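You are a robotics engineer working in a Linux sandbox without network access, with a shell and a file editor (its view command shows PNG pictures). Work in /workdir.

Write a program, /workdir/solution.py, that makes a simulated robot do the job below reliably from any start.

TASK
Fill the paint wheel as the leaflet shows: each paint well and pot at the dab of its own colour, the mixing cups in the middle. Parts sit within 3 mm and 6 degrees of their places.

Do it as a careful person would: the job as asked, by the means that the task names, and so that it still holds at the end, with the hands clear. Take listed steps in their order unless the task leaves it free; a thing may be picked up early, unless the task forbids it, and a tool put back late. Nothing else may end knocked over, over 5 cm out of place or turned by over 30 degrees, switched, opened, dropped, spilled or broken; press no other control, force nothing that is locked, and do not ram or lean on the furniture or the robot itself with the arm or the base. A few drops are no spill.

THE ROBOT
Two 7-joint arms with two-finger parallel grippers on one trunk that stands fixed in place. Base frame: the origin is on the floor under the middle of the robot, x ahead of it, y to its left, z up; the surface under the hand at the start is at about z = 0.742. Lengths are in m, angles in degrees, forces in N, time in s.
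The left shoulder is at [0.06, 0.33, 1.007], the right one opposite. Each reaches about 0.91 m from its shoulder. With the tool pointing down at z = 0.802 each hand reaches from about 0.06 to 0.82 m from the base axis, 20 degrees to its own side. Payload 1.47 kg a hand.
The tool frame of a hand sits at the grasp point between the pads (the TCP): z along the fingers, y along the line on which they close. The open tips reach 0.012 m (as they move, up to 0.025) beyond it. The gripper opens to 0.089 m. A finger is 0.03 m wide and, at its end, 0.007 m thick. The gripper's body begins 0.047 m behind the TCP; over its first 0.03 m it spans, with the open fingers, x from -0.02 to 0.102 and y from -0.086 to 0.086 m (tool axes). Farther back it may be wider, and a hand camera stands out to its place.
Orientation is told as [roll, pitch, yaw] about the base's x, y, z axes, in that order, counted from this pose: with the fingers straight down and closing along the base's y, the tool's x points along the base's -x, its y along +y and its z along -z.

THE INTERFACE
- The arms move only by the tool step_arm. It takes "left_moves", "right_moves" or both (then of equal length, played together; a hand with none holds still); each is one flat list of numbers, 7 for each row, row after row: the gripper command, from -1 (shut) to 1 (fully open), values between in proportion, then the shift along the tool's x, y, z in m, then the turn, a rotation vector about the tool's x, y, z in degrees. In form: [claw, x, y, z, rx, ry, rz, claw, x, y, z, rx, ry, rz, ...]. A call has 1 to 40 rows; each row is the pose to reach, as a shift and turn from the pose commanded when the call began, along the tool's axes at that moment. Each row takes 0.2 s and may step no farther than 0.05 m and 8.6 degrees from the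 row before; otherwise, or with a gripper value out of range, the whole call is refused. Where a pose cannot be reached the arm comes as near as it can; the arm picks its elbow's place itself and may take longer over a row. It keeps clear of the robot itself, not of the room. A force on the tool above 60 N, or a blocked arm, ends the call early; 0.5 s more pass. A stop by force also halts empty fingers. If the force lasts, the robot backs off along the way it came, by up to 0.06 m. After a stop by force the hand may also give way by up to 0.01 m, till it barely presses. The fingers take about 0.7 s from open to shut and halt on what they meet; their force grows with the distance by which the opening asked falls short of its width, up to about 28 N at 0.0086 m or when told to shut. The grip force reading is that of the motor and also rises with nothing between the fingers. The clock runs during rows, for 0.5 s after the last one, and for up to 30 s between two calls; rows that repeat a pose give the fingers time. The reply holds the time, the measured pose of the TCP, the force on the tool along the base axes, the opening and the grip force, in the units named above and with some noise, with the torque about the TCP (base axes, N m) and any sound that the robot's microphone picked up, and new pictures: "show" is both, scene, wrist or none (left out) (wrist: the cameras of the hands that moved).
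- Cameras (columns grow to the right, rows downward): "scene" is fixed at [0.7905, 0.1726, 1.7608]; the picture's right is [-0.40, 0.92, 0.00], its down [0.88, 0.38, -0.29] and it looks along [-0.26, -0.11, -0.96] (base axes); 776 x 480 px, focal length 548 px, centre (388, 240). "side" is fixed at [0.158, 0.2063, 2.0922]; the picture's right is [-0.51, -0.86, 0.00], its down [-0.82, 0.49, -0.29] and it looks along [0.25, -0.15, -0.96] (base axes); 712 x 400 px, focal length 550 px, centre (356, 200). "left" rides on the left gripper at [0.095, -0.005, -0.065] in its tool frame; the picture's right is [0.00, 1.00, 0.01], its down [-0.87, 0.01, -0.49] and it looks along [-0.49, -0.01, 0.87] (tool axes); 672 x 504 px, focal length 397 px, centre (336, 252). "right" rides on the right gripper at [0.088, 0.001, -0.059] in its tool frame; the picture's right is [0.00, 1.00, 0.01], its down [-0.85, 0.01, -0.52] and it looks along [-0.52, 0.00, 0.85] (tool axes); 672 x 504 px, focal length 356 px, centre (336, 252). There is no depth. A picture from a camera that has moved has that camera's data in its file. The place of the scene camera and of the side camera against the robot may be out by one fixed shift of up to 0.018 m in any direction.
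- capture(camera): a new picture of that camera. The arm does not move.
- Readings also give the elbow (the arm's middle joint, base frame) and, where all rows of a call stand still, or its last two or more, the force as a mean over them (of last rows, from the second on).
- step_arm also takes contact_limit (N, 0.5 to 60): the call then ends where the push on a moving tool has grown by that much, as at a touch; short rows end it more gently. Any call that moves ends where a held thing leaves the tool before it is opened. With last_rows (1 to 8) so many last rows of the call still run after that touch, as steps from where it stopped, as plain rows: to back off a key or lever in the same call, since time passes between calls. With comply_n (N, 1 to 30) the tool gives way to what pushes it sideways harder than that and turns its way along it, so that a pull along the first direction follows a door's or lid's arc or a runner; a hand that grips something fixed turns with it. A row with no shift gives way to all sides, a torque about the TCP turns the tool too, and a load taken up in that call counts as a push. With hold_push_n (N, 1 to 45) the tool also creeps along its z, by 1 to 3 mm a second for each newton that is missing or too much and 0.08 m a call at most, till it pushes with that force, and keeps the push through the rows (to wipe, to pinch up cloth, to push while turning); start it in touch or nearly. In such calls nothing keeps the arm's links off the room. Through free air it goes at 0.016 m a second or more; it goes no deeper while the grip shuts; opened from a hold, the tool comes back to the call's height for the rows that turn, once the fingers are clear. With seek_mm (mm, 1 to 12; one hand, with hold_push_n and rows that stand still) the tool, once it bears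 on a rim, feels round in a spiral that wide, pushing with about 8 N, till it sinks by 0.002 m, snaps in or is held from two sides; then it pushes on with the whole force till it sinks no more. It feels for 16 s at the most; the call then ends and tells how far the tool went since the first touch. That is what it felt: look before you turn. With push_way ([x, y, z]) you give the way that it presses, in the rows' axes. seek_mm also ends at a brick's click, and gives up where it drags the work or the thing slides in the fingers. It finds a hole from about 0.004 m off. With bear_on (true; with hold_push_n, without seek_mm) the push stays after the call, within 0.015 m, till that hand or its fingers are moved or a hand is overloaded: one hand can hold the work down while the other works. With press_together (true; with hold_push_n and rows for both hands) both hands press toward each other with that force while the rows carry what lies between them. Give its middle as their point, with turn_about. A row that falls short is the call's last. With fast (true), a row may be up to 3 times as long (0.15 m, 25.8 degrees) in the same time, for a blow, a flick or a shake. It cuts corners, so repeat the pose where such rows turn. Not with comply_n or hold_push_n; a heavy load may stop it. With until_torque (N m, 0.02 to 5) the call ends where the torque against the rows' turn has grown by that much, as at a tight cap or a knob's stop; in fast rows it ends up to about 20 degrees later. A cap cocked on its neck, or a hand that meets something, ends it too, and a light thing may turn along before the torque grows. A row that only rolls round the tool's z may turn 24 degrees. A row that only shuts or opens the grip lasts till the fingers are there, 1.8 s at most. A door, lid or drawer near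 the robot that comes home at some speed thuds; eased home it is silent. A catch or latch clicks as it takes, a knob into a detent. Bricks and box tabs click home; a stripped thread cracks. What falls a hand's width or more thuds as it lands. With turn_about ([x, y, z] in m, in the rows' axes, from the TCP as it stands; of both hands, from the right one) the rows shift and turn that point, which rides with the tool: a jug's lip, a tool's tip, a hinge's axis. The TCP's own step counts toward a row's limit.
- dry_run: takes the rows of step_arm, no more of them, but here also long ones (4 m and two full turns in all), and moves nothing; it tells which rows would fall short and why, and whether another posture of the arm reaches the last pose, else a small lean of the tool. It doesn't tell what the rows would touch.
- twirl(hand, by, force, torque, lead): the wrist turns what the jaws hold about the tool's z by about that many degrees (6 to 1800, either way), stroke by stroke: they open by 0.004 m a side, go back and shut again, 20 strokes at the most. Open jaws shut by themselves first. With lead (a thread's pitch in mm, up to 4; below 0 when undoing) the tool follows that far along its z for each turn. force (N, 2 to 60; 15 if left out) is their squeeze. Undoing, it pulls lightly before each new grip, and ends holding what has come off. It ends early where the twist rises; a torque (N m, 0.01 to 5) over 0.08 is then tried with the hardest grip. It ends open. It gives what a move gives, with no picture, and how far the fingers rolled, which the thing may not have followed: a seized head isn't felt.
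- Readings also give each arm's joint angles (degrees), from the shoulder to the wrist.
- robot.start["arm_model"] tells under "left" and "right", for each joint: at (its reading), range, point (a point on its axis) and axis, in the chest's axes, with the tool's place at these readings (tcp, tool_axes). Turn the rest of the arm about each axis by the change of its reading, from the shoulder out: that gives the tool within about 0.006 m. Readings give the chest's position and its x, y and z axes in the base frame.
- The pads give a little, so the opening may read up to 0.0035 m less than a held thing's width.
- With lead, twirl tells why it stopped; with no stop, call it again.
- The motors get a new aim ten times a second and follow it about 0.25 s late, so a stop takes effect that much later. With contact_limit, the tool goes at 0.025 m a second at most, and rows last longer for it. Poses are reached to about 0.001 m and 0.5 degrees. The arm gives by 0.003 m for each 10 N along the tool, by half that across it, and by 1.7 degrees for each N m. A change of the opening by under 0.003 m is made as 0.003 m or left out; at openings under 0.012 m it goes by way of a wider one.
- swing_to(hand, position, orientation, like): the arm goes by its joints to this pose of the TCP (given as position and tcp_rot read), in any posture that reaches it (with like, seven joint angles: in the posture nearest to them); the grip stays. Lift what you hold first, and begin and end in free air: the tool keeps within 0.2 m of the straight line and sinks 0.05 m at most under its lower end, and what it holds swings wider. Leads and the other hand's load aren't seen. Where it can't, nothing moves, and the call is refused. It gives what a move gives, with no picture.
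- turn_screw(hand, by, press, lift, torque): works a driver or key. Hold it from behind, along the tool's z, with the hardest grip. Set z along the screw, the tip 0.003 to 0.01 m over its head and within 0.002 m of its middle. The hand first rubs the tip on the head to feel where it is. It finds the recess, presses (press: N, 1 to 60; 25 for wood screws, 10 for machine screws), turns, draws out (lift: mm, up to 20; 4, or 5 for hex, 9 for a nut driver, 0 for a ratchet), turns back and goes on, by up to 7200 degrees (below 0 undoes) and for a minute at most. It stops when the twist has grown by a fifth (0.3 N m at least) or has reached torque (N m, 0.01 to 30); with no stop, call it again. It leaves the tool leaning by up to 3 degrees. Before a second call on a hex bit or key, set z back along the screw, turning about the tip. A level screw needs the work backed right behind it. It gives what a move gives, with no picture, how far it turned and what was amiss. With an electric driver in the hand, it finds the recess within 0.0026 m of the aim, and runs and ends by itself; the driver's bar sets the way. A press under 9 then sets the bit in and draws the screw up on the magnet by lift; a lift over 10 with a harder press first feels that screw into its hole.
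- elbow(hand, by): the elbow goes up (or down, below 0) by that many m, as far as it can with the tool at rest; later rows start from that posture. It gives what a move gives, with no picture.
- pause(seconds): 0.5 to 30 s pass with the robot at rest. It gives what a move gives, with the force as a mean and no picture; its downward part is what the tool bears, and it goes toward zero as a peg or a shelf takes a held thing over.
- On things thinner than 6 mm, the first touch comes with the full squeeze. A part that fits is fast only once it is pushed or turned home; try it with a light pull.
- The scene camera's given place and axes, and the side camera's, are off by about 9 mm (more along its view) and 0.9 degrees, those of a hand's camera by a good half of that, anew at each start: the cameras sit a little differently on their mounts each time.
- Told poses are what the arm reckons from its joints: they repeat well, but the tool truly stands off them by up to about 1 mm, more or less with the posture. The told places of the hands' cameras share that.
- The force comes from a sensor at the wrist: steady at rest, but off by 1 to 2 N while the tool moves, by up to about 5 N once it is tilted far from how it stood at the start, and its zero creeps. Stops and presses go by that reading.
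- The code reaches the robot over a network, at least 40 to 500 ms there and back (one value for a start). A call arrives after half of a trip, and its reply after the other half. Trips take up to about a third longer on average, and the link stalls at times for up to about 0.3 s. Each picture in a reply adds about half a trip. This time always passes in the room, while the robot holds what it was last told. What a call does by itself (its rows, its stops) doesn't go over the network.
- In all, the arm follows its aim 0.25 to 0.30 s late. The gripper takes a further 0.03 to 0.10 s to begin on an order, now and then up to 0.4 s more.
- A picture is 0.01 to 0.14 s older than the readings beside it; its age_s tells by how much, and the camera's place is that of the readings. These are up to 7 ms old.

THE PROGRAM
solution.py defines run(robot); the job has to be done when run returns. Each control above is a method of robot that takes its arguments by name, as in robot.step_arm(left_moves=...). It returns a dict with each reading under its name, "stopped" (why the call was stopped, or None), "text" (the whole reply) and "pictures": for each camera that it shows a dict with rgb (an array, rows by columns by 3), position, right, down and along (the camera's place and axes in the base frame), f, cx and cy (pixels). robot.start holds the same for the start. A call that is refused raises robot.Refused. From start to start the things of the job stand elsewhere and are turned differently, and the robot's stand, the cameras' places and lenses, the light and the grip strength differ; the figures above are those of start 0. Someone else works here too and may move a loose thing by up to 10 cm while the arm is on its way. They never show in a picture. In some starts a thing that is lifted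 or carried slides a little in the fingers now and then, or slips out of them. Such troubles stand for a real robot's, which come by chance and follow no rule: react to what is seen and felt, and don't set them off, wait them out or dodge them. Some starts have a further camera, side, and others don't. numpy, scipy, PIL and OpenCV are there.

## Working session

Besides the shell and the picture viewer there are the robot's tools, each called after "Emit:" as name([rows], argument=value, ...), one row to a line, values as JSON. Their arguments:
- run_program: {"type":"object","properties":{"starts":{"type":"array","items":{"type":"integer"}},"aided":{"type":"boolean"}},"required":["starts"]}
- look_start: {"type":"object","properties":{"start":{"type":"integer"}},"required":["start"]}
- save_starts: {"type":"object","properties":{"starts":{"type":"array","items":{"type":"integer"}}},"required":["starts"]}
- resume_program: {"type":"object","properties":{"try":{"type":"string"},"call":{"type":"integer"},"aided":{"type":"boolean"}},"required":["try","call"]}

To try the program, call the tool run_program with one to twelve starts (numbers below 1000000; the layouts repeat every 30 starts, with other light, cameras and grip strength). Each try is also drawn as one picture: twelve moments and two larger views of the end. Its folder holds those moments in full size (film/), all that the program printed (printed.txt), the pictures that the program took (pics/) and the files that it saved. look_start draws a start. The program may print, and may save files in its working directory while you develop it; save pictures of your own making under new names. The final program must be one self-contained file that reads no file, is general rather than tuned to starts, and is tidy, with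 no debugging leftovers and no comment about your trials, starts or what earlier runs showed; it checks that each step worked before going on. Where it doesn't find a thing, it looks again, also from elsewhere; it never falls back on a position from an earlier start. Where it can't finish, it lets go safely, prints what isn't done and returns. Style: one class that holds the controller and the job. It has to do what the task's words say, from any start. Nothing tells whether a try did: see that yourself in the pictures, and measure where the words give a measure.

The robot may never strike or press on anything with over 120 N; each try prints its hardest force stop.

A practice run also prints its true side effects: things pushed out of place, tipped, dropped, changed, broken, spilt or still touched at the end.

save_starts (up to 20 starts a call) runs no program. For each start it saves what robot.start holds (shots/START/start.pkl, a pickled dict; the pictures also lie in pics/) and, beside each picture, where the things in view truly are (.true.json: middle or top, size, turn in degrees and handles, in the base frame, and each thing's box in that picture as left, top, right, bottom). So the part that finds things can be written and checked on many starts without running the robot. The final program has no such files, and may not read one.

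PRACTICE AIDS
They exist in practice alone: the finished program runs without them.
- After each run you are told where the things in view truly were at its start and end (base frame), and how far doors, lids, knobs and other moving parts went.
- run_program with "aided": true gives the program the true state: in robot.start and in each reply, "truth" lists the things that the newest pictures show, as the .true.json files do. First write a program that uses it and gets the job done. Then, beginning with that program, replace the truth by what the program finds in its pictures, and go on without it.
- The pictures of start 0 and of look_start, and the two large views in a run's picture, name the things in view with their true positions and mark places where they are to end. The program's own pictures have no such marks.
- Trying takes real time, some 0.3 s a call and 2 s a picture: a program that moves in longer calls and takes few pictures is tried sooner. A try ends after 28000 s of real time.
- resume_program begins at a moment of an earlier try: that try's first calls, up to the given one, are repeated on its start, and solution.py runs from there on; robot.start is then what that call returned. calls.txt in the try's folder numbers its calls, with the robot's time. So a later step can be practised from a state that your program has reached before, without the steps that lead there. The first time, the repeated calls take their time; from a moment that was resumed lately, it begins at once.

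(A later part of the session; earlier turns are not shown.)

View /workdir/view/a.png

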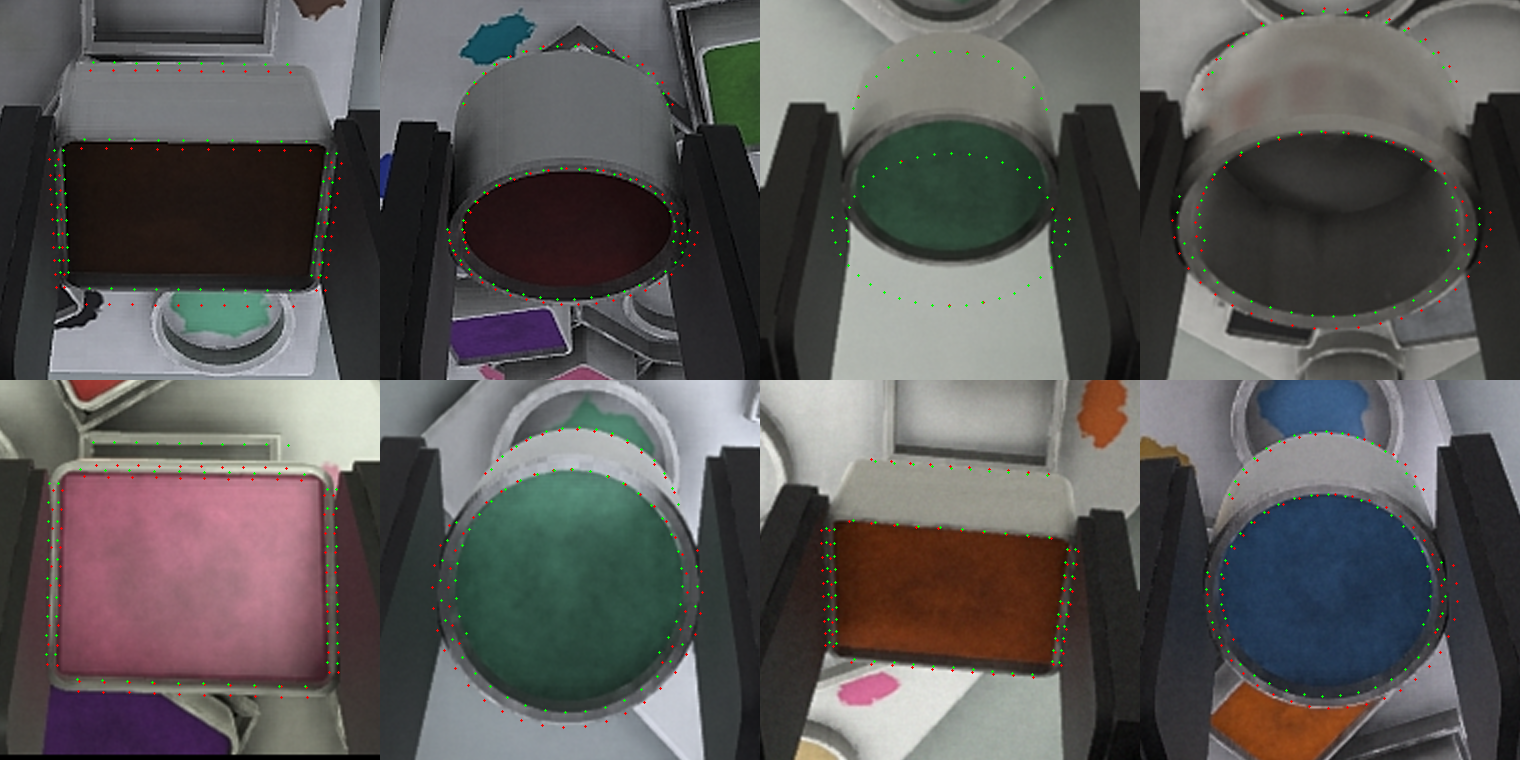

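View /workdir/view/b.png

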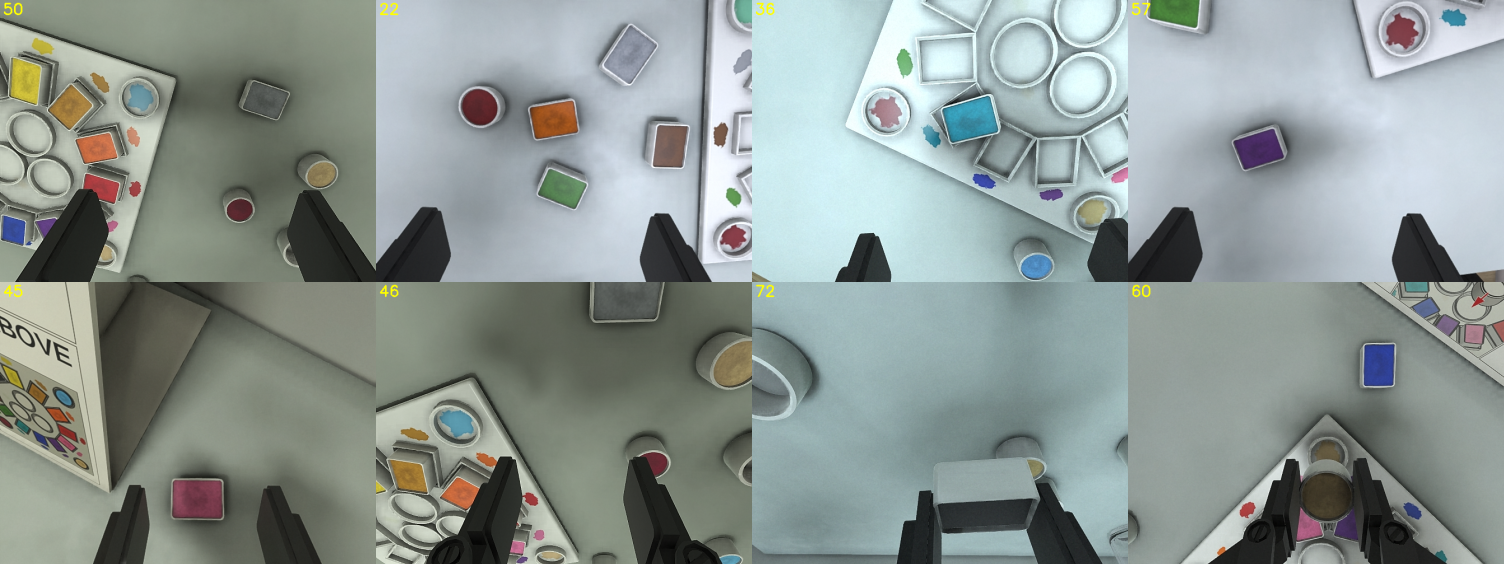

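```bash
cd /workdir && wc -l src/*.py && cat src/00_head.py src/10_vision.py
```

```text
  196 src/00_head.py
  238 src/10_vision.py
  115 src/20_parts.py
  134 src/30_room.py
  112 src/40_arm.py
  154 src/50_motion.py
   71 src/60_grips.py
  226 src/70_job.py
 1246 total
"""Fills the paint wheel in the leaflet's order: paint wells, gouache pots, mixing cups.

Lengths are in metres and angles in degrees. The pose of a hand is the array
[x, y, z, lean along x, lean along y, heading]: the lean tips the fingers away
from straight down, the heading points to the camera's side of the hand. The
pose of a thing is a pair (middle of its top, rotation matrix).
"""
from contextlib import suppress
from types import SimpleNamespace as Record

import cv2
import numpy as np
from scipy import ndimage
from scipy.optimize import least_squares, linear_sum_assignment
from scipy.sparse.csgraph import dijkstra
from scipy.spatial.distance import cdist
from scipy.spatial.transform import Rotation

# The kit at its nominal size; its actual scale is measured.
HALF = {"well": (0.020, 0.015), "pot": (0.017, 0.017), "cup": (0.022, 0.022)}
HEIGHT = {"well": 0.018, "pot": 0.021, "cup": 0.024}
RIM = {"well": 0.0013, "pot": 0.002, "cup": 0.0032}
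FOOT_INSET = 0.0003
PLATE_HALF, PLATE_HEIGHT, WALL_HEIGHT = 0.135, 0.012, 0.007
CREST, CHAMFER_FOOT, WALL_WIDTH, PLAY = 0.0063, 0.0052, 0.0028, 0.0004
WELL_CIRCLE, DAB_CIRCLE, POT_CIRCLE, CUP_CIRCLE = 0.090, 0.1255, 0.1485, 0.031
LEAFLET_WIDTH, LEAFLET_LENGTH, LEAFLET_SLOPE = 0.42, 0.297, 62.0

# Each paint: its kind of part, the bearing of its dab on the wheel, its colour against white.
PAINTS = {
    "scarlet": ("well", 0, (0.95, 0.25, 0.23)),
    "orange": ("well", 30, (1.10, 0.53, 0.23)),
    "ochre": ("well", 60, (0.93, 0.68, 0.28)),
    "lemon yellow": ("well", 90, (1.10, 1.02, 0.28)),
    "lamp black": ("well", 120, (0.24, 0.24, 0.25)),
    "pale grey": ("well", 150, (0.68, 0.71, 0.74)),
    "umber": ("well", 180, (0.52, 0.33, 0.26)),
    "sap green": ("well", 210, (0.38, 0.65, 0.26)),
    "turquoise": ("well", 240, (0.23, 0.73, 0.79)),
    "ultramarine": ("well", 270, (0.27, 0.35, 0.87)),
    "violet": ("well", 300, (0.53, 0.32, 0.71)),
    "rose": ("well", 330, (1.06, 0.55, 0.77)),
    "sky blue": ("pot", 45, (0.46, 0.74, 0.96)),
    "mint green": ("pot", 135, (0.51, 0.87, 0.68)),
    "crimson": ("pot", 225, (0.54, 0.20, 0.25)),
    "sand": ("pot", 315, (0.93, 0.82, 0.62)),
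}
CUP_COLOUR = (0.52, 0.52, 0.52)
LEAFLET_STEPS = (
    ("scarlet", "orange", "ochre", "lemon yellow"),
    ("turquoise", "ultramarine", "violet", "rose"),
    ("lamp black", "pale grey", "umber", "sap green"),
    ("sand", "crimson", "mint green", "sky blue"),
    ("mixing",),
)

# The space over the table in which things are sought.
SPACE_LOW, SPACE_HIGH, CELL, TALLEST = np.array([0.24, -0.72]), np.array([1.04, 0.72]), 0.008, 0.26

# The robot.
HANDS = {"left": 1, "right": -1}
USUAL_TABLE = 0.742
UPPER_ARM, FOREARM, FOREARM_BEND, WRIST_OFFSET, HAND_LENGTH = 0.2977, 0.3512, 12.75, 0.076, 0.247
FULL_OPENING, FINGER_HALF_WIDTH, FINGER_THICKNESS = 0.089, 0.015, 0.007
HOVER, SURVEY_HEIGHT = 0.065, 0.3
ROW = np.array([0.04, 0.04, 0.04, 7.0, 7.0, 7.0])
# Balls (x, y, z, radius; tool axes) that hold the hand. The first one holds the fingers.
HAND_BALLS = np.array([
    (0, 0, 0.005, 0.042), (0, 0.055, -0.047, 0.028), (0, -0.055, -0.047, 0.028),
    (0, 0.022, -0.078, 0.038), (0, -0.022, -0.078, 0.038), (0, 0.012, -0.125, 0.042),
    (0, -0.012, -0.125, 0.042), (0, 0, -0.172, 0.05), (0, 0, -0.215, 0.044),
    (0, 0, -0.258, 0.044), (-0.04, 0, -0.1, 0.03), (0.058, 0, -0.105, 0.02),
])
# Ways to grip: the lean about the jaws' axis, the shift along the part, the share of its free height.
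GRIP_WAYS = np.array([(lean, shift, depth) for lean in (-14, -7, 0, 7, 14, 21, 28, 35, 42, 49)
                      for shift in (-0.004, 0, 0.004) for depth in (0.83, 0.6)])
SQUEEZE, REGRIP_COST = 0.008, 2.0
UP = np.array([0.0, 0.0, 1.0])
LIFT = np.array([0.0, 0.0, 1.0, 0.0, 0.0, 0.0])
# Poses (x, y, lean along x, heading) from which the left hand surveys its side; the right one mirrors them.
SURVEY = ((0.50, 0.14, 0, -165), (0.60, 0.16, 10, -90), (0.74, 0.28, 30, 0), (0.62, 0.22, 10, 80), (0.50, 0.32, 22, 0))


class PaintWheelJob:
    """The controller of both arms, what is known about the table, and the job itself."""

    def __init__(self, robot):
        self.robot = robot
        self.reading = robot.start
        self.chest = np.array(robot.start["chest position"], float)
        self.arm_model = robot.start["arm_model"]
        self.shoulder = {hand: self.chest + self.arm_model[hand]["point"][0] for hand in HANDS}
        self.jaws = {hand: FULL_OPENING for hand in HANDS}
        self.fixed_cameras = [name for name in robot.start["pictures"] if name not in HANDS]
        self.mount = {name: np.zeros(6) for name in robot.start["pictures"]}
        self.cast = {name: np.ones(3) for name in robot.start["pictures"]}
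        self.hand_balls = {hand: self.balls_with_camera(hand) for hand in HANDS}
        self.random = np.random.default_rng(0)
        self.table, self.scale = USUAL_TABLE, 1.0
        self.wheel = self.leaflet = self.front = self.tall = None
        self.walls = []
        self.seats = [self.new_seat(name, kind, bearing) for name, (kind, bearing, _) in PAINTS.items()]
        self.seats += [self.new_seat("mixing", "cup", bearing) for bearing in (90, 210, 330)]
        self.parts = [Record(name=seat.name, kind=seat.kind, pose=None, seat=None) for seat in self.seats]

    # ------------------------------------------------------------------ geometry

    @staticmethod
    def turn(vector):
        return Rotation.from_rotvec(vector, degrees=True).as_matrix()

    @staticmethod
    def unit(vectors):
        return vectors / (np.linalg.norm(vectors, axis=-1, keepdims=True) + 1e-12)

    @staticmethod
    def toward(bearing):
        """Level unit vectors with these bearings."""
        angle = np.radians(bearing)
        return np.stack([np.cos(angle), np.sin(angle), np.zeros_like(angle)], -1)

    @staticmethod
    def bearing(vectors):
        return np.degrees(np.arctan2(vectors[..., 1], vectors[..., 0]))

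    @staticmethod
    def wrap(angle, period=360.0):
        return (angle + period / 2) % period - period / 2

    @staticmethod
    def tilt(rotation):
        return np.degrees(np.arccos(np.clip(rotation[2, 2], -1, 1)))

    @staticmethod
    def combinations(*axes):
        """One row for each combination of the values on the axes."""
        return np.stack(np.meshgrid(*axes, indexing="ij"), -1).reshape(-1, len(axes)).astype(float)

    def new_seat(self, name, kind, bearing):
        circle = {"well": WELL_CIRCLE, "pot": POT_CIRCLE, "cup": CUP_CIRCLE}[kind]
        way = self.toward(bearing)
        return Record(name=name, kind=kind, bearing=bearing, middle=circle * way,
                      dab=(DAB_CIRCLE if kind == "well" else circle) * way)

    def on_wheel(self, points):
        """Base-frame places of points given in the wheel's nominal frame."""
        return self.wheel[0] + self.scale * points @ self.wheel[1].T

    def seated_pose(self, seat):
        top = self.on_wheel(seat.middle + HEIGHT[seat.kind] * UP)
        return top, self.wheel[1] @ self.turn(seat.bearing * UP)

    def outline(self, kind, count=24, spread=0.78):
        """Points round a part of nominal size, with their outward normals."""
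        length, width = HALF[kind]
        if kind != "well":
            normals = self.toward(np.arange(count) * 360 / count)
            return length * normals, normals
        normals = np.repeat(self.toward(np.arange(4) * 90.0), count // 4, 0)
        along = np.tile(np.linspace(-spread, spread, count // 4), 4)[:, None]
        return (normals + along * np.cross(UP, normals)) * (length, width, 0), normals

    def rim_model(self, kind):
        """The bright rim of a part: points on its inner and outer edge, and its tangents."""
        points, normals = self.outline(kind, 40)
        return np.stack([(points - RIM[kind] * normals) * self.scale, points * self.scale,
                         np.cross(UP, normals)])

    def edge_model(self, kind, pose, eye):
        """A part's silhouette from the eye, and the near inner edge of its rim, in the form of rim_model."""
        points, normals = self.outline(kind, 40)
        top, down = points * self.scale, -HEIGHT[kind] * self.scale * UP
        eye = (eye - pose[0]) @ pose[1]
        facing, tangents = ((eye - top) * normals).sum(1) > 0, np.cross(UP, normals)
        pieces = [(top, facing != (eye[2] > 0)), (top + down - FOOT_INSET * normals, facing != (eye[2] < down[2])),
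                  (top - RIM[kind] * self.scale * normals, (normals @ self.unit(eye) > -0.2) & (eye[2] > 0))]
        return np.concatenate([np.stack([spots, spots, tangents])[:, shown] for spots, shown in pieces], 1)

    def wall_model(self, scale):
        """The bright tops of the seats' walls, in the form of rim_model."""
        pieces = []
        for seat in self.seats:
            rotation = self.turn(seat.bearing * UP)
            points, normals = (item @ rotation.T for item in self.outline(seat.kind, 20, 0.6))
            inner = seat.middle + points + PLAY * normals
            outer = inner + WALL_WIDTH * normals
            pieces.append(np.stack([(inner + CHAMFER_FOOT * UP) * scale, (outer + CREST * UP) * scale,
                                    np.cross(UP, normals)]))
        return np.concatenate(pieces, 1)

    def hull(self, kind, pose, grow=0.0):
        """Points whose convex hull is the body of a part."""
        points, normals = self.outline(kind, 16, 1.0)
        top = points * self.scale + grow * normals
        return pose[0] + np.vstack([top, top - HEIGHT[kind] * self.scale * UP]) @ pose[1].T

    # ------------------------------------------------------------------ pictures

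    def new_view(self, camera, picture):
        """A picture with its camera's geometry and a mask of what the robot doesn't hide."""
        axes = np.stack([picture["right"], picture["down"], picture["along"]], 1)
        rgb = np.asarray(picture["rgb"], np.float32)
        view = Record(camera=camera, rgb=rgb, focal=float(picture["f"]),
                      centre=np.array([picture["cx"], picture["cy"]]) - 0.5,
                      told=(np.array(picture["position"], float), Rotation.from_matrix(axes).as_matrix()),
                      pale=np.log((rgb / self.cast[camera]).min(2).astype(np.float32) + 60),
                      clear=np.zeros(rgb.shape[:2], np.float32))
        self.set_mount(view, self.mount[camera])
        view.clear[2:-2, 2:-2] = 1
        for hand in HANDS:
            if hand == camera:
                for finger in self.finger_boxes(hand):
                    self.blot(view, view.clear, finger)
            else:
                ball = self.unit(self.combinations(*[(-1, -0.4, 0.4, 1)] * 3))
                for middle, radius in zip(*self.present_balls(hand)):
                    self.blot(view, view.clear, middle + (radius + 0.012) * ball)
        return view

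    def set_mount(self, view, error):
        """Corrects the told place of a view's camera by a shift and a turn in its own axes."""
        view.place = view.told[0] + view.told[1] @ error[:3]
        view.axes = view.told[1] @ self.turn(error[3:])

    def look(self, camera):
        return self.new_view(camera, self.robot.capture(camera=camera)["pictures"][camera])

    @staticmethod
    def project(view, points):
        local = (points - view.place) @ view.axes
        return local[..., :2] / np.maximum(local[..., 2:], 1e-3) * view.focal + view.centre

    @staticmethod
    def sample(image, pixels):
        """The image's values at these pixels; zero outside it."""
        flat = np.clip(pixels.reshape(-1, 2), -9, 9999).astype(np.float32)
        sheet = np.pad(flat, ((0, 2048 - len(flat) % 2048), (0, 0))).reshape(-1, 2048, 2)
        values = cv2.remap(image, sheet, None, cv2.INTER_LINEAR)
        return values.reshape(-1, *image.shape[2:])[:len(flat)].reshape(pixels.shape[:-1] + image.shape[2:])

    def sees(self, view, points):
        return self.sample(view.clear, self.project(view, points)) > 0.99

    def blot(self, view, mask, points):
        """Clears the mask where the convex body round the points appears."""
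        points = points[(points - view.place) @ view.axes[:, 2] > 0.02]
        if len(points) > 2:
            cv2.fillConvexPoly(mask, cv2.convexHull(self.project(view, points).round().astype(np.int32)), 0)

    def sheet(self, low, high, height, step):
        """A level grid of points; its rows follow x and its columns y."""
        xs, ys = np.arange(low[0], high[0], step), np.arange(low[1], high[1], step)
        return self.combinations(xs, ys, [height]).reshape(len(xs), len(ys), 3)

    @staticmethod
    def shifted_mean(layers, offsets, border):
        """The mean of the layers, each read at its own offset; a border is cut off all round."""
        rows, columns = np.array(layers[0].shape) - 2 * border
        total = np.zeros((rows, columns), np.float32)
        for layer, (row, column) in zip(layers, np.round(offsets).astype(int) + border):
            total += layer[row:row + rows, column:column + columns]
        return total / len(layers)

    def find_ridges(self, view, model, pose, reach, clear):
        """Seeks each piece of a bright ridge near where the pose puts it; one without width is an edge."""
        inner, outer, tangent = model @ pose[1].T
        middle = pose[0] + (inner + outer) / 2
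        pixels = self.project(view, middle)
        along = self.project(view, middle + 0.0012 * tangent) - pixels
        across = self.unit(along[:, ::-1] * (-1, 1))
        span = self.project(view, pose[0] + outer) - self.project(view, pose[0] + inner)
        half = np.maximum(abs((span * across).sum(1)) / 2, 0.9)
        sight = view.place - middle
        zoom = view.focal / np.maximum(-sight @ view.axes[:, 2], 0.04)
        slope = (sight * np.cross(tangent, pose[1][:, 2])).sum(1) / np.maximum(sight @ pose[1][:, 2], 1e-6)
        shifts = np.linspace(-1, 1, 41) * np.maximum(reach * zoom, 1.8)[:, None]
        probes = half[:, None] * (-1, -1, 1, 1) + (-0.9, 0.9, -0.9, 0.9)
        spots = pixels[:, None, None] + (shifts[:, :, None] + probes[:, None])[..., None] * across[:, None, None]
        level = np.mean([self.sample(view.pale, spots + k * along[:, None, None]) for k in (-1, 0, 1)], 0)
        rise, fall = level[..., 1] - level[..., 0], level[..., 2] - level[..., 3]
        strength = np.where(span.any(1)[:, None], rise + fall + np.minimum(rise, fall), abs(rise - fall))
        strength = ndimage.gaussian_filter1d(strength, 1.0, axis=1)
        best, index = strength.argmax(1), np.arange(len(middle))
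        shown = (self.sample(clear, spots[:, 14:27:6]).min((1, 2)) > 0.99) & ((abs(slope) < 2.2) | ~span.any(1))
        found = shown & (best > 0) & (best < 40) & (strength[index, best] > 0.05)
        return Record(points=((model[0] + model[1]) / 2)[found], across=across[found], zoom=zoom[found],
                      pixels=(pixels + shifts[index, best, None] * across)[found], shown=int(shown.sum()))

    def misfit(self, view, ridges, pose, stretch=1.0):
        """How many pixels each ridge piece lies beside its place under the pose."""
        pixels = self.project(view, pose[0] + stretch * ridges.points @ pose[1].T)
        return ((pixels - ridges.pixels) * ridges.across).sum(1)

    def fit(self, views, model, pose, slack, reaches=(0.003, 0.0015, 0.0008), masks=None):
        """Fits a ridge model's pose to views; slack tells how far it may shift and turn."""
        masks = masks or [view.clear for view in views]
        slack, change = np.asarray(slack, float), np.zeros(6)

        def moved(by):
            return pose[0] + by[:3] * slack[:3], self.turn(by[3:] * slack[3:]) @ pose[1]

        def errors(by):
            return np.concatenate([self.misfit(view, each, moved(by)) for view, each in zip(views, ridges)])

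        for reach in reaches:
            ridges = [self.find_ridges(view, model, moved(change), reach, mask)
                      for view, mask in zip(views, masks)]
            zoom = np.concatenate([each.zoom for each in ridges])
            error = errors(change)
            slopes = np.stack([errors(change + 0.01 * axis) - error for axis in np.eye(6)], 1) / 0.01
            step = np.zeros(6)
            for width in (1.0, 0.5, 0.25, 0.2, 0.2):
                spread = np.maximum(width * reach * zoom, 0.5)
                weighted = slopes.T / (1 + ((error + slopes @ step) / spread) ** 2) ** 2
                step = -np.linalg.solve(weighted @ slopes + np.eye(6), weighted @ error + change)
            change = change + step
        agreeing = int((abs(errors(change)) < np.maximum(0.0003 * zoom, 0.6)).sum())
        shown = sum(each.shown for each in ridges)
        return Record(pose=moved(change), agreeing=agreeing, quality=agreeing / max(shown, 1),
                      shown=shown / len(views) / model.shape[1])

    # ------------------------------------------------------------------ the wheel

    @staticmethod
    def chroma(rgb):
        logs = np.log(np.asarray(rgb, np.float32) + 0.08)
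        return logs - logs.mean(-1, keepdims=True)

    def match_dabs(self, view, middle, reach, yaws, scales):
        """Finds the wheel roughly, by the pattern of its coloured dabs."""
        step, border = 0.003, 58
        extent = reach + border * step
        grid = self.sheet(middle[:2] - extent, middle[:2] + extent, self.table + PLATE_HEIGHT, step)
        pixels = self.project(view, grid)
        chroma = self.chroma(view.rgb / 200)
        chroma -= np.median(chroma[::8, ::8], (0, 1))
        chroma = self.sample(chroma * view.clear[..., None], pixels)
        strength = np.linalg.norm(chroma, axis=2)
        layers, dabs = [], []
        for seat in self.seats:
            hue = self.chroma(PAINTS[seat.name][2]) if seat.name in PAINTS else np.zeros(3)
            if np.linalg.norm(hue) > 0.2:
                alike = np.clip((chroma @ self.unit(hue) / (strength + 1e-6) - 0.75) / 0.2, 0, 1)
                layers.append(cv2.GaussianBlur(alike * np.clip(strength / 0.2 - 0.4, 0, 1), (0, 0), 1.2))
                dabs.append(seat.dab)
        best = Record(score=-1.0)
        for yaw, scale in self.combinations(yaws, scales):
            rotation = self.turn(yaw * UP)
            score = self.shifted_mean(layers, (np.array(dabs) @ rotation.T)[:, :2] * scale / step, border)
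            row, column = np.unravel_index(score.argmax(), score.shape)
            if score[row, column] > best.score:
                best = Record(score=score[row, column], scale=scale,
                              pose=(grid[row + border, column + border], rotation))
        return best

    def spot_wheel(self, views):
        """Takes the wheel's rough pose from the view that shows it best; tells whether one does."""
        best = max((self.match_dabs(view, np.array([0.62, 0.0]), np.array([0.25, 0.35]),
                                    np.arange(0, 360, 4), self.scale * np.array([0.94, 1.0, 1.06]))
                    for view in views), key=lambda match: match.score)
        if best.score > 0.3:
            self.wheel = best.pose
        return best.score > 0.3

    def sight_wheel(self, view):
        """The walls' ridges in a view whose camera isn't calibrated yet, or None."""
        yaw = self.bearing(self.wheel[1][:, 0])
        match = self.match_dabs(view, self.wheel[0], 0.06, yaw + np.arange(-6, 6.1, 1.5),
                                np.arange(0.86, 1.15, 0.02))
        model = self.wall_model(match.scale)
        fit = self.fit([view], model, match.pose, (0.004, 0.004, 0.004, 0.7, 0.7, 2),
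                       (0.005, 0.004, 0.003, 0.0015, 0.001))
        if fit.quality < 0.45 or fit.agreeing < 60:
            return None
        ridges = self.find_ridges(view, model, fit.pose, 0.0008, view.clear)
        plate = self.toward(np.arange(15, 360, 30.0)) * 0.123 * match.scale @ fit.pose[1].T + fit.pose[0]
        white = self.sample(view.rgb, self.project(view, plate[self.sees(view, plate)]))
        return Record(view=view, ridges=ridges, scale=match.scale, pose=fit.pose, white=white)

    def calibrate(self, sightings):
        """Solves for the wheel's pose and scale and for how each camera sits on its mount."""
        cameras = sorted({each.view.camera for each in sightings})
        slack = np.array([[0.004] * 3 + [0.45] * 3 if name in HANDS else [0.012] * 3 + [0.8] * 3
                          for name in cameras])
        place, rotation = sightings[-1].pose

        def unpack(x):
            return ((place + x[:3] * 0.001, self.turn(x[3] * UP) @ self.turn(self.bearing(rotation[:, 0]) * UP)),
                    sightings[-1].scale + x[4] * 0.01, x[5:5 + slack.size].reshape(-1, 6) * slack,
                    x[5 + slack.size:].reshape(-1, 3) * 0.0004)

        def errors(x, spread):
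            pose, scale, mounts, drifts = unpack(x)
            terms = [x[5:]]
            for each, drift in zip(sightings, drifts):
                self.set_mount(each.view, mounts[cameras.index(each.view.camera)])
                error = self.misfit(each.view, each.ridges, (pose[0] + drift, pose[1]), scale / each.scale)
                terms.append(0.7 * error / (1 + (error / spread) ** 2) ** 0.35)
            return np.concatenate(terms)

        x = np.zeros(5 + slack.size + 3 * len(sightings))
        for spread in (50.0, 0.5):
            x = least_squares(errors, x, args=(spread,), method="lm", max_nfev=12 * len(x)).x
        self.wheel, self.scale, mounts, _ = unpack(x)
        self.table = self.wheel[0][2] - PLATE_HEIGHT * self.scale
        for name, mount in zip(cameras, mounts):
            white = np.vstack([each.white for each in sightings if each.view.camera == name]) + 1
            self.mount[name] = mount
            self.cast[name] = np.median(white / white.mean(1, keepdims=True), 0)

    def wheel_model(self, parts):
        """The ridges of the empty seats' walls and of these parts' rims, in the wheel's frame."""
        empty = np.repeat([all(part.seat is not seat for part in parts) for seat in self.seats], 20)
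        pieces = [self.wall_model(self.scale)[:, empty]]
        for part in parts:
            rim = self.rim_model(part.kind)[:, ::2] @ part.pose[1].T
            rim[:2] += part.pose[0] - self.wheel[0]
            pieces.append(rim @ self.wheel[1])
        return np.concatenate(pieces, 1)

    def align_camera(self, view):
        """Corrects how a fixed camera sits, so that it shows the wheel and the parts where they are."""
        pose = self.match_dabs(view, self.wheel[0], 0.07, self.bearing(self.wheel[1][:, 0]) + np.arange(-3, 3.1),
                               self.scale * np.array([0.98, 1.0, 1.02])).pose
        for reach in (0.25, 1.0):
            near = [part for part in self.located() if np.linalg.norm(part.pose[0] - self.wheel[0]) < reach]
            pose = self.fit([view], self.wheel_model(near), pose, (0.006, 0.006, 0.012, 0.8, 0.8, 1),
                            (0.006, 0.005, 0.003, 0.002)).pose
        back = self.wheel[1] @ pose[1].T
        place = self.wheel[0] + back @ (view.place - pose[0])
        turn = Rotation.from_matrix(view.told[1].T @ back @ view.axes).as_rotvec(degrees=True)
        self.mount[view.camera] = np.r_[(place - view.told[0]) @ view.told[1], turn]
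        self.set_mount(view, self.mount[view.camera])
```

```bash
cd /workdir && cat src/20_parts.py src/30_room.py
```

```text
    # ------------------------------------------------------------------ the parts

    def rim_guesses(self, view, low, high, ground):
        """Kinds and poses of outlines that look like the rim of a part standing on the ground."""
        step, border = 0.00125, 24
        grid = self.sheet(low - border * step, high + border * step, ground + 0.021 * self.scale, step)
        pixels = self.project(view, grid)
        pale = cv2.GaussianBlur(self.sample(view.pale, pixels), (0, 0), 0.6)
        shown = cv2.erode(self.sample(view.clear, pixels), np.ones((5, 5))) > 0.99
        gap = np.clip(1.8 * (view.place[2] - ground) / view.focal / step, 2.0, 3.5)
        layers = []
        for way in self.toward(np.arange(12) * 15.0) * gap:
            sides = [cv2.warpAffine(pale, np.float32([[1, 0, k * way[1]], [0, 1, k * way[0]]]), pale.shape[::-1])
                     for k in (-1, 1)]
            ridge = np.clip((pale - np.maximum(*sides)) / 0.04, 0, 1) * shown
            layers.append(np.maximum(ridge, 0.6 * cv2.dilate(ridge, np.ones((3, 3)))))
        guesses = []
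        for kind in HALF:
            points, normals = self.outline(kind, 20)
            yaws = np.arange(0, 180, 6.0) if kind == "well" else np.zeros(1)
            scores = np.stack([self.shifted_mean(
                [layers[k] for k in np.round((self.bearing(normals) + yaw) / 15).astype(int) % 12],
                (points @ self.turn(yaw * UP).T)[:, :2] * self.scale / step, border) for yaw in yaws])
            score = scores.max(0)
            peaks = np.argwhere((score > 0.45) & (score == cv2.dilate(score, np.ones((17, 17)))))
            for row, column in sorted(peaks, key=lambda peak: -score[tuple(peak)])[:30]:
                ray = grid[row + border, column + border] - view.place
                top = view.place + ray * (ground + HEIGHT[kind] * self.scale - view.place[2]) / ray[2]
                guesses.append((kind, (top, self.turn(yaws[scores[:, row, column].argmax()] * UP))))
        return guesses

    def over_plate(self, points, margin=0.0):
        local = (points - self.wheel[0]) @ self.wheel[1]
        return abs(local[..., :2]).max(-1) < PLATE_HALF * self.scale + margin

    def colour_of(self, view, kind, pose):
        """The colour inside a rim, against the rim's own white."""
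        points, _ = self.outline(kind)
        inside = pose[0] + np.vstack([points * 0.35, points * 0.55]) * self.scale @ pose[1].T
        inside = inside[self.sees(view, inside)]
        rim = pose[0] + self.rim_model(kind)[:2].mean(0) @ pose[1].T
        rim = rim[self.sees(view, rim)]
        if len(inside) < 8 or len(rim) < 8:
            return None
        paint, white = (self.sample(view.rgb, self.project(view, spots)) / self.cast[view.camera]
                        for spots in (inside, rim))
        return np.median(paint, 0) / (np.percentile(white.mean(1), 75) + 1)

    def parts_in(self, view, low, high):
        """The parts that stand upright on the table within these bounds."""
        found = []
        for kind, pose in self.rim_guesses(view, low, high, self.table):
            if self.over_plate(pose[0]) or self.room_gap(np.linspace(pose[0], view.place, 80)).min() < 0:
                continue
            fit = self.fit([view], self.rim_model(kind), pose, (0.003, 0.003, 0.0003, 0.1, 0.1, 6),
                           (0.002, 0.001))
            colour = self.colour_of(view, kind, fit.pose)
            if fit.quality > 0.62 and fit.shown > 0.6 and colour is not None:
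                distance = np.linalg.norm(fit.pose[0] - view.place)
                found.append(Record(kind=kind, pose=fit.pose, colour=colour, quality=fit.quality,
                                    weight=fit.agreeing * view.focal / distance))
        kept = []
        for each in sorted(found, key=lambda each: -each.weight):
            if all(np.linalg.norm(each.pose[0] - other.pose[0]) > 0.024 for other in kept):
                kept.append(each)
        return kept

    def gather(self, finds):
        """Joins the finds of several views into parts, the best attested first."""
        groups = []
        for find in sorted(finds, key=lambda find: -find.weight):
            near = [group for group in groups if np.linalg.norm(group[0].pose[0] - find.pose[0]) < 0.018]
            if near:
                near[0].append(find)
            else:
                groups.append([find])
        parts = []
        for group in groups:
            kind = max(HALF, key=lambda kind: sum(find.weight for find in group if find.kind == kind))
            group = [find for find in group if find.kind == kind]
            parts.append(Record(kind=kind, pose=group[0].pose, colours=[find.colour for find in group],
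                                support=sum(find.quality ** 2 for find in group)))
        return sorted(parts, key=lambda part: -part.support)

    def colour_misfit(self, name, colours):
        """How unlike a paint these colours are, allowing for shade and glare."""
        glare = np.array([0.0, 0.05, 0.12, 0.25])[:, None, None]
        paint = np.array(PAINTS[name][2] if name in PAINTS else CUP_COLOUR)
        difference = np.log(np.array(colours) + 0.1) - np.log(np.hypot(paint, 2 * glare) + 0.1)
        shade = difference.mean(-1, keepdims=True)
        misfits = (((difference - shade) ** 2).sum(-1, keepdims=True) + 0.3 * shade ** 2 + 0.04 * glare).min(0)
        return np.sqrt(misfits).mean()

    def located(self):
        return [part for part in self.parts if part.pose]

    def update_parts(self, views, low=SPACE_LOW, high=SPACE_HIGH):
        """Follows the loose parts that the views show, also moved ones; returns them."""
        finds = self.gather([find for view in views for find in self.parts_in(view, low, high)])
        loose = [part for part in self.parts if not part.seat]
        costs = np.ones((len(loose), len(finds)))
        for row, column in np.ndindex(costs.shape):
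            part, find = loose[row], finds[column]
            away = np.linalg.norm(find.pose[0] - part.pose[0]) if part.pose else 0.05
            if part.kind == find.kind and away < 0.012:
                costs[row, column] = away - 1
            elif part.kind == find.kind and away < 0.13:
                costs[row, column] = 2 * self.colour_misfit(part.name, find.colours) + away + 0.2 / find.support
        seen = []
        for row, column in zip(*linear_sum_assignment(np.minimum(costs, 1))):
            if costs[row, column] < 0.9:
                loose[row].pose = finds[column].pose
                seen.append(loose[row])
        return seen

    # ------------------------------------------------------------------ the room

    @staticmethod
    def structure(view):
        """The picture's structure tensor, scaled so that a clean edge has trace one."""
        logs = cv2.GaussianBlur(np.log(view.rgb + 30), (0, 0), 1.2)
        across, down = cv2.Sobel(logs, -1, 1, 0), cv2.Sobel(logs, -1, 0, 1)
        tensor = cv2.GaussianBlur(np.stack([across ** 2, across * down, down ** 2], 2).sum(3), (0, 0), 1.8)
        trace = tensor[..., :1] + tensor[..., 2:]
        return tensor / (trace + 5 * np.percentile(trace, 30) + 1e-4)

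    def edge_strength(self, view, structure, points, way):
        """From 0 to 1, how clearly the view shows an edge that runs this way through each point."""
        pixels = self.project(view, points)
        x, y = np.moveaxis(self.unit(self.project(view, points + 0.002 * way) - pixels), -1, 0)
        xx, xy, yy = np.moveaxis(self.sample(structure, pixels), -1, 0)
        return np.maximum(xx + yy - 4 * (xx * x * x + 2 * xy * x * y + yy * y * y), 0)

    def leaflet_points(self, sideways, upward):
        """Points of the leaflet in its own frame, by fractions of its half width and length."""
        run, rise = self.toward(LEAFLET_SLOPE)[:2] * LEAFLET_LENGTH
        return self.combinations(sideways, upward) @ np.array([(0, LEAFLET_WIDTH / 2, 0), (run, 0, rise)])

    def find_leaflet(self, views):
        """Finds the leaflet behind the wheel by its four edges."""
        step, border = 0.004, 66
        low, high = self.wheel[0][:2] + (0.08, -0.3), self.wheel[0][:2] + (0.36, 0.3)
        grid = self.sheet(low - border * step, high + border * step, self.table, step)
        level, sloping = self.unit(self.leaflet_points([1], [0])[0]), self.unit(self.leaflet_points([0], [1])[0])
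        pieces = [(self.leaflet_points(np.linspace(-0.95, 0.95, 12), [end]), level) for end in (0, 1)]
        pieces += [(self.leaflet_points((-1, 1), [height]), sloping) for height in np.linspace(0.05, 0.95, 8)]
        layers, structures = [], [self.structure(view) for view in views]
        for points, way in pieces:
            spots = grid + points[0, 2] * UP
            shown = np.array([self.sees(view, spots) for view in views])
            strength = np.array([self.edge_strength(*each, spots, way) for each in zip(views, structures)])
            layers += [(strength * shown).sum(0) / (shown.sum(0) + 1)] * len(points)
        points, best = np.vstack([points for points, _ in pieces]), 0.0
        for rotation in self.turn(np.arange(-30, 31.0)[:, None] * UP):
            score = self.shifted_mean(layers, (points @ rotation.T)[:, :2] / step, border)
            row, column = np.unravel_index(score.argmax(), score.shape)
            if score.max() > best:
                best, self.leaflet = score.max(), (grid[row + border, column + border], rotation)

    def leaflet_hull(self):
        """Points round the leaflet and its stand."""
        face = self.leaflet_points((-1.04, 1.04), (-0.02, 1.03))
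        return self.leaflet[0] + np.vstack([face, face * (1.5, 1, 0)]) @ self.leaflet[1].T

    def unexplained(self, view):
        """The view's mask without the wheel, the leaflet and the known parts."""
        mask = view.clear.copy()
        edge = (-PLATE_HALF, PLATE_HALF)
        self.blot(view, mask, self.on_wheel(self.combinations(edge, edge, (-PLATE_HEIGHT, 0))))
        self.blot(view, mask, self.leaflet_hull())
        for part in self.located():
            self.blot(view, mask, self.hull(part.kind, part.pose, 0.003))
        return cv2.erode(mask, np.ones((9, 9)))

    def table_lines(self, views, masks, side, operation):
        """Lines on one side of the wheel, as bearing and distance, and how well each is marked."""
        step, low, patch = 0.004, np.array([0.1, -1.2]), np.ones((9, 9))
        grid = self.sheet(low, (1.6, 1.2), self.table, step)
        marked, seen = np.zeros((2,) + grid.shape[:2], np.float32)
        for view, mask in zip(views, masks):
            pixels = self.project(view, grid)
            shown = cv2.erode(self.sample(mask, pixels), patch) > 0.99
            pale = cv2.GaussianBlur(self.sample(view.pale, pixels), (0, 0), 0.8)
            marked += shown * np.clip(operation(pale, patch), 0, 1)
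            seen += shown
        lines = self.combinations(side + np.arange(-22, 22, 0.5), np.arange(-0.6, 1.5, step))
        away = self.toward(lines[:, 0]) @ self.wheel[0] + lines[:, 1]
        lines, away = lines[away > 0.17], away[away > 0.17]
        normals = self.toward(lines[:, :1])
        spots = self.wheel[0] - away[:, None, None] * normals + np.linspace(-0.4, 0.4, 60)[:, None] * np.cross(UP, normals)
        cells = ((spots[..., :2] - low) / step)[..., ::-1]
        return lines, away, self.sample(marked, cells).sum(1) / (self.sample(seen, cells).sum(1) + 15)

    def find_table_bounds(self, views, masks):
        """Finds the table's front edge and the dark seams at the walls, and blots them from the masks."""
        def blot_strip(line, depths):
            strip = self.combinations(np.array(depths) - line[1], np.linspace(-1.5, 1.5, 61), [self.table])
            for view, mask in zip(views, masks):
                self.blot(view, mask, strip @ self.turn(line[0] * UP).T)

        lines, away, score = self.table_lines(
            views, masks, 0, lambda pale, patch: cv2.morphologyEx(pale, cv2.MORPH_GRADIENT, patch[:4, :4]) / 0.1 - 1)
        line = lines[(score - away).argmax()]
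        self.front = self.toward(line[0]), line[1]
        blot_strip(line, (-1.5, 0.015))
        self.walls = []
        for side in (90, 180, 270):
            lines, away, score = self.table_lines(
                views, masks, side, lambda pale, patch: cv2.morphologyEx(pale, cv2.MORPH_BLACKHAT, patch) / 0.06 - 0.3)
            line = lines[score.argmax()]
            if score.max() > 0.36:
                self.walls.append((self.toward(line[0]), line[1]))
                blot_strip(line, (-0.022, 0.018))

    def silhouettes(self, view, mask):
        """Where a view shows sharp edges inside the mask, or the space between such edges."""
        logs = cv2.GaussianBlur(np.log(view.rgb + 30), (0, 0), 1.2)
        slopes = np.dstack([cv2.Sobel(logs - cv2.GaussianBlur(logs, (0, 0), 3), -1, k, 1 - k) for k in (0, 1)])
        energy = cv2.GaussianBlur((slopes ** 2).sum(2), (0, 0), 1.2)
        edges = (energy > 8 * np.percentile(energy, 35) + 0.001) & (mask > 0)
        edges &= energy > 0.3 * cv2.dilate(energy, np.ones((9, 9)))
        _, labels, stats, _ = cv2.connectedComponentsWithStats(edges.astype(np.uint8))
        edges &= stats[labels, cv2.CC_STAT_AREA] > 25
        radius = 0.075 * view.focal / (view.place[2] - self.table - 0.12)
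        plain = cv2.distanceTransform(np.uint8(~edges), cv2.DIST_L2, cv2.DIST_MASK_PRECISE) > radius
        return np.float32(cv2.distanceTransform(np.uint8(~plain), cv2.DIST_L2, cv2.DIST_MASK_PRECISE) > radius + 1)

    def find_tall_things(self, views, masks):
        """Carves the space over the table down to what stands there, and keeps the distances to it."""
        grid = self.sheet(SPACE_LOW, SPACE_HIGH, self.table, CELL)
        silhouettes = [self.silhouettes(view, mask) for view, mask in zip(views, masks)]
        self.tall = None
        standing = ((self.room_gap(grid) > 0.01) & (grid @ self.front[0] + self.front[1] > 0.01)
                    & (self.kit_gap(grid, None) > 0.015))
        solid = np.zeros(grid.shape[:2] + (int((TALLEST + 0.14) / CELL),), bool)
        for level in range(1, int(TALLEST / CELL)):
            points, filled, empty = grid[standing] + level * CELL * UP, 0, 0
            for view, mask, silhouette in zip(views, masks, silhouettes):
                pixels = self.project(view, points)
                covered = self.sample(silhouette, pixels) > 0.5
                filled = filled + covered
                empty = empty + ~covered * (0.6 * self.sample(mask, pixels) + 0.4 * self.sample(view.clear, pixels))
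            standing[standing] = (filled >= 1.5 * empty) & (filled >= 2 * (level == 1))
            solid[..., level] = standing
        labels, count = ndimage.label(solid[..., 5])
        solid &= (np.bincount(labels[solid[..., 9]], minlength=count + 1) > 3)[labels][..., None]
        if solid.any():
            self.tall = (ndimage.distance_transform_edt(~solid) - 0.5) * CELL
```

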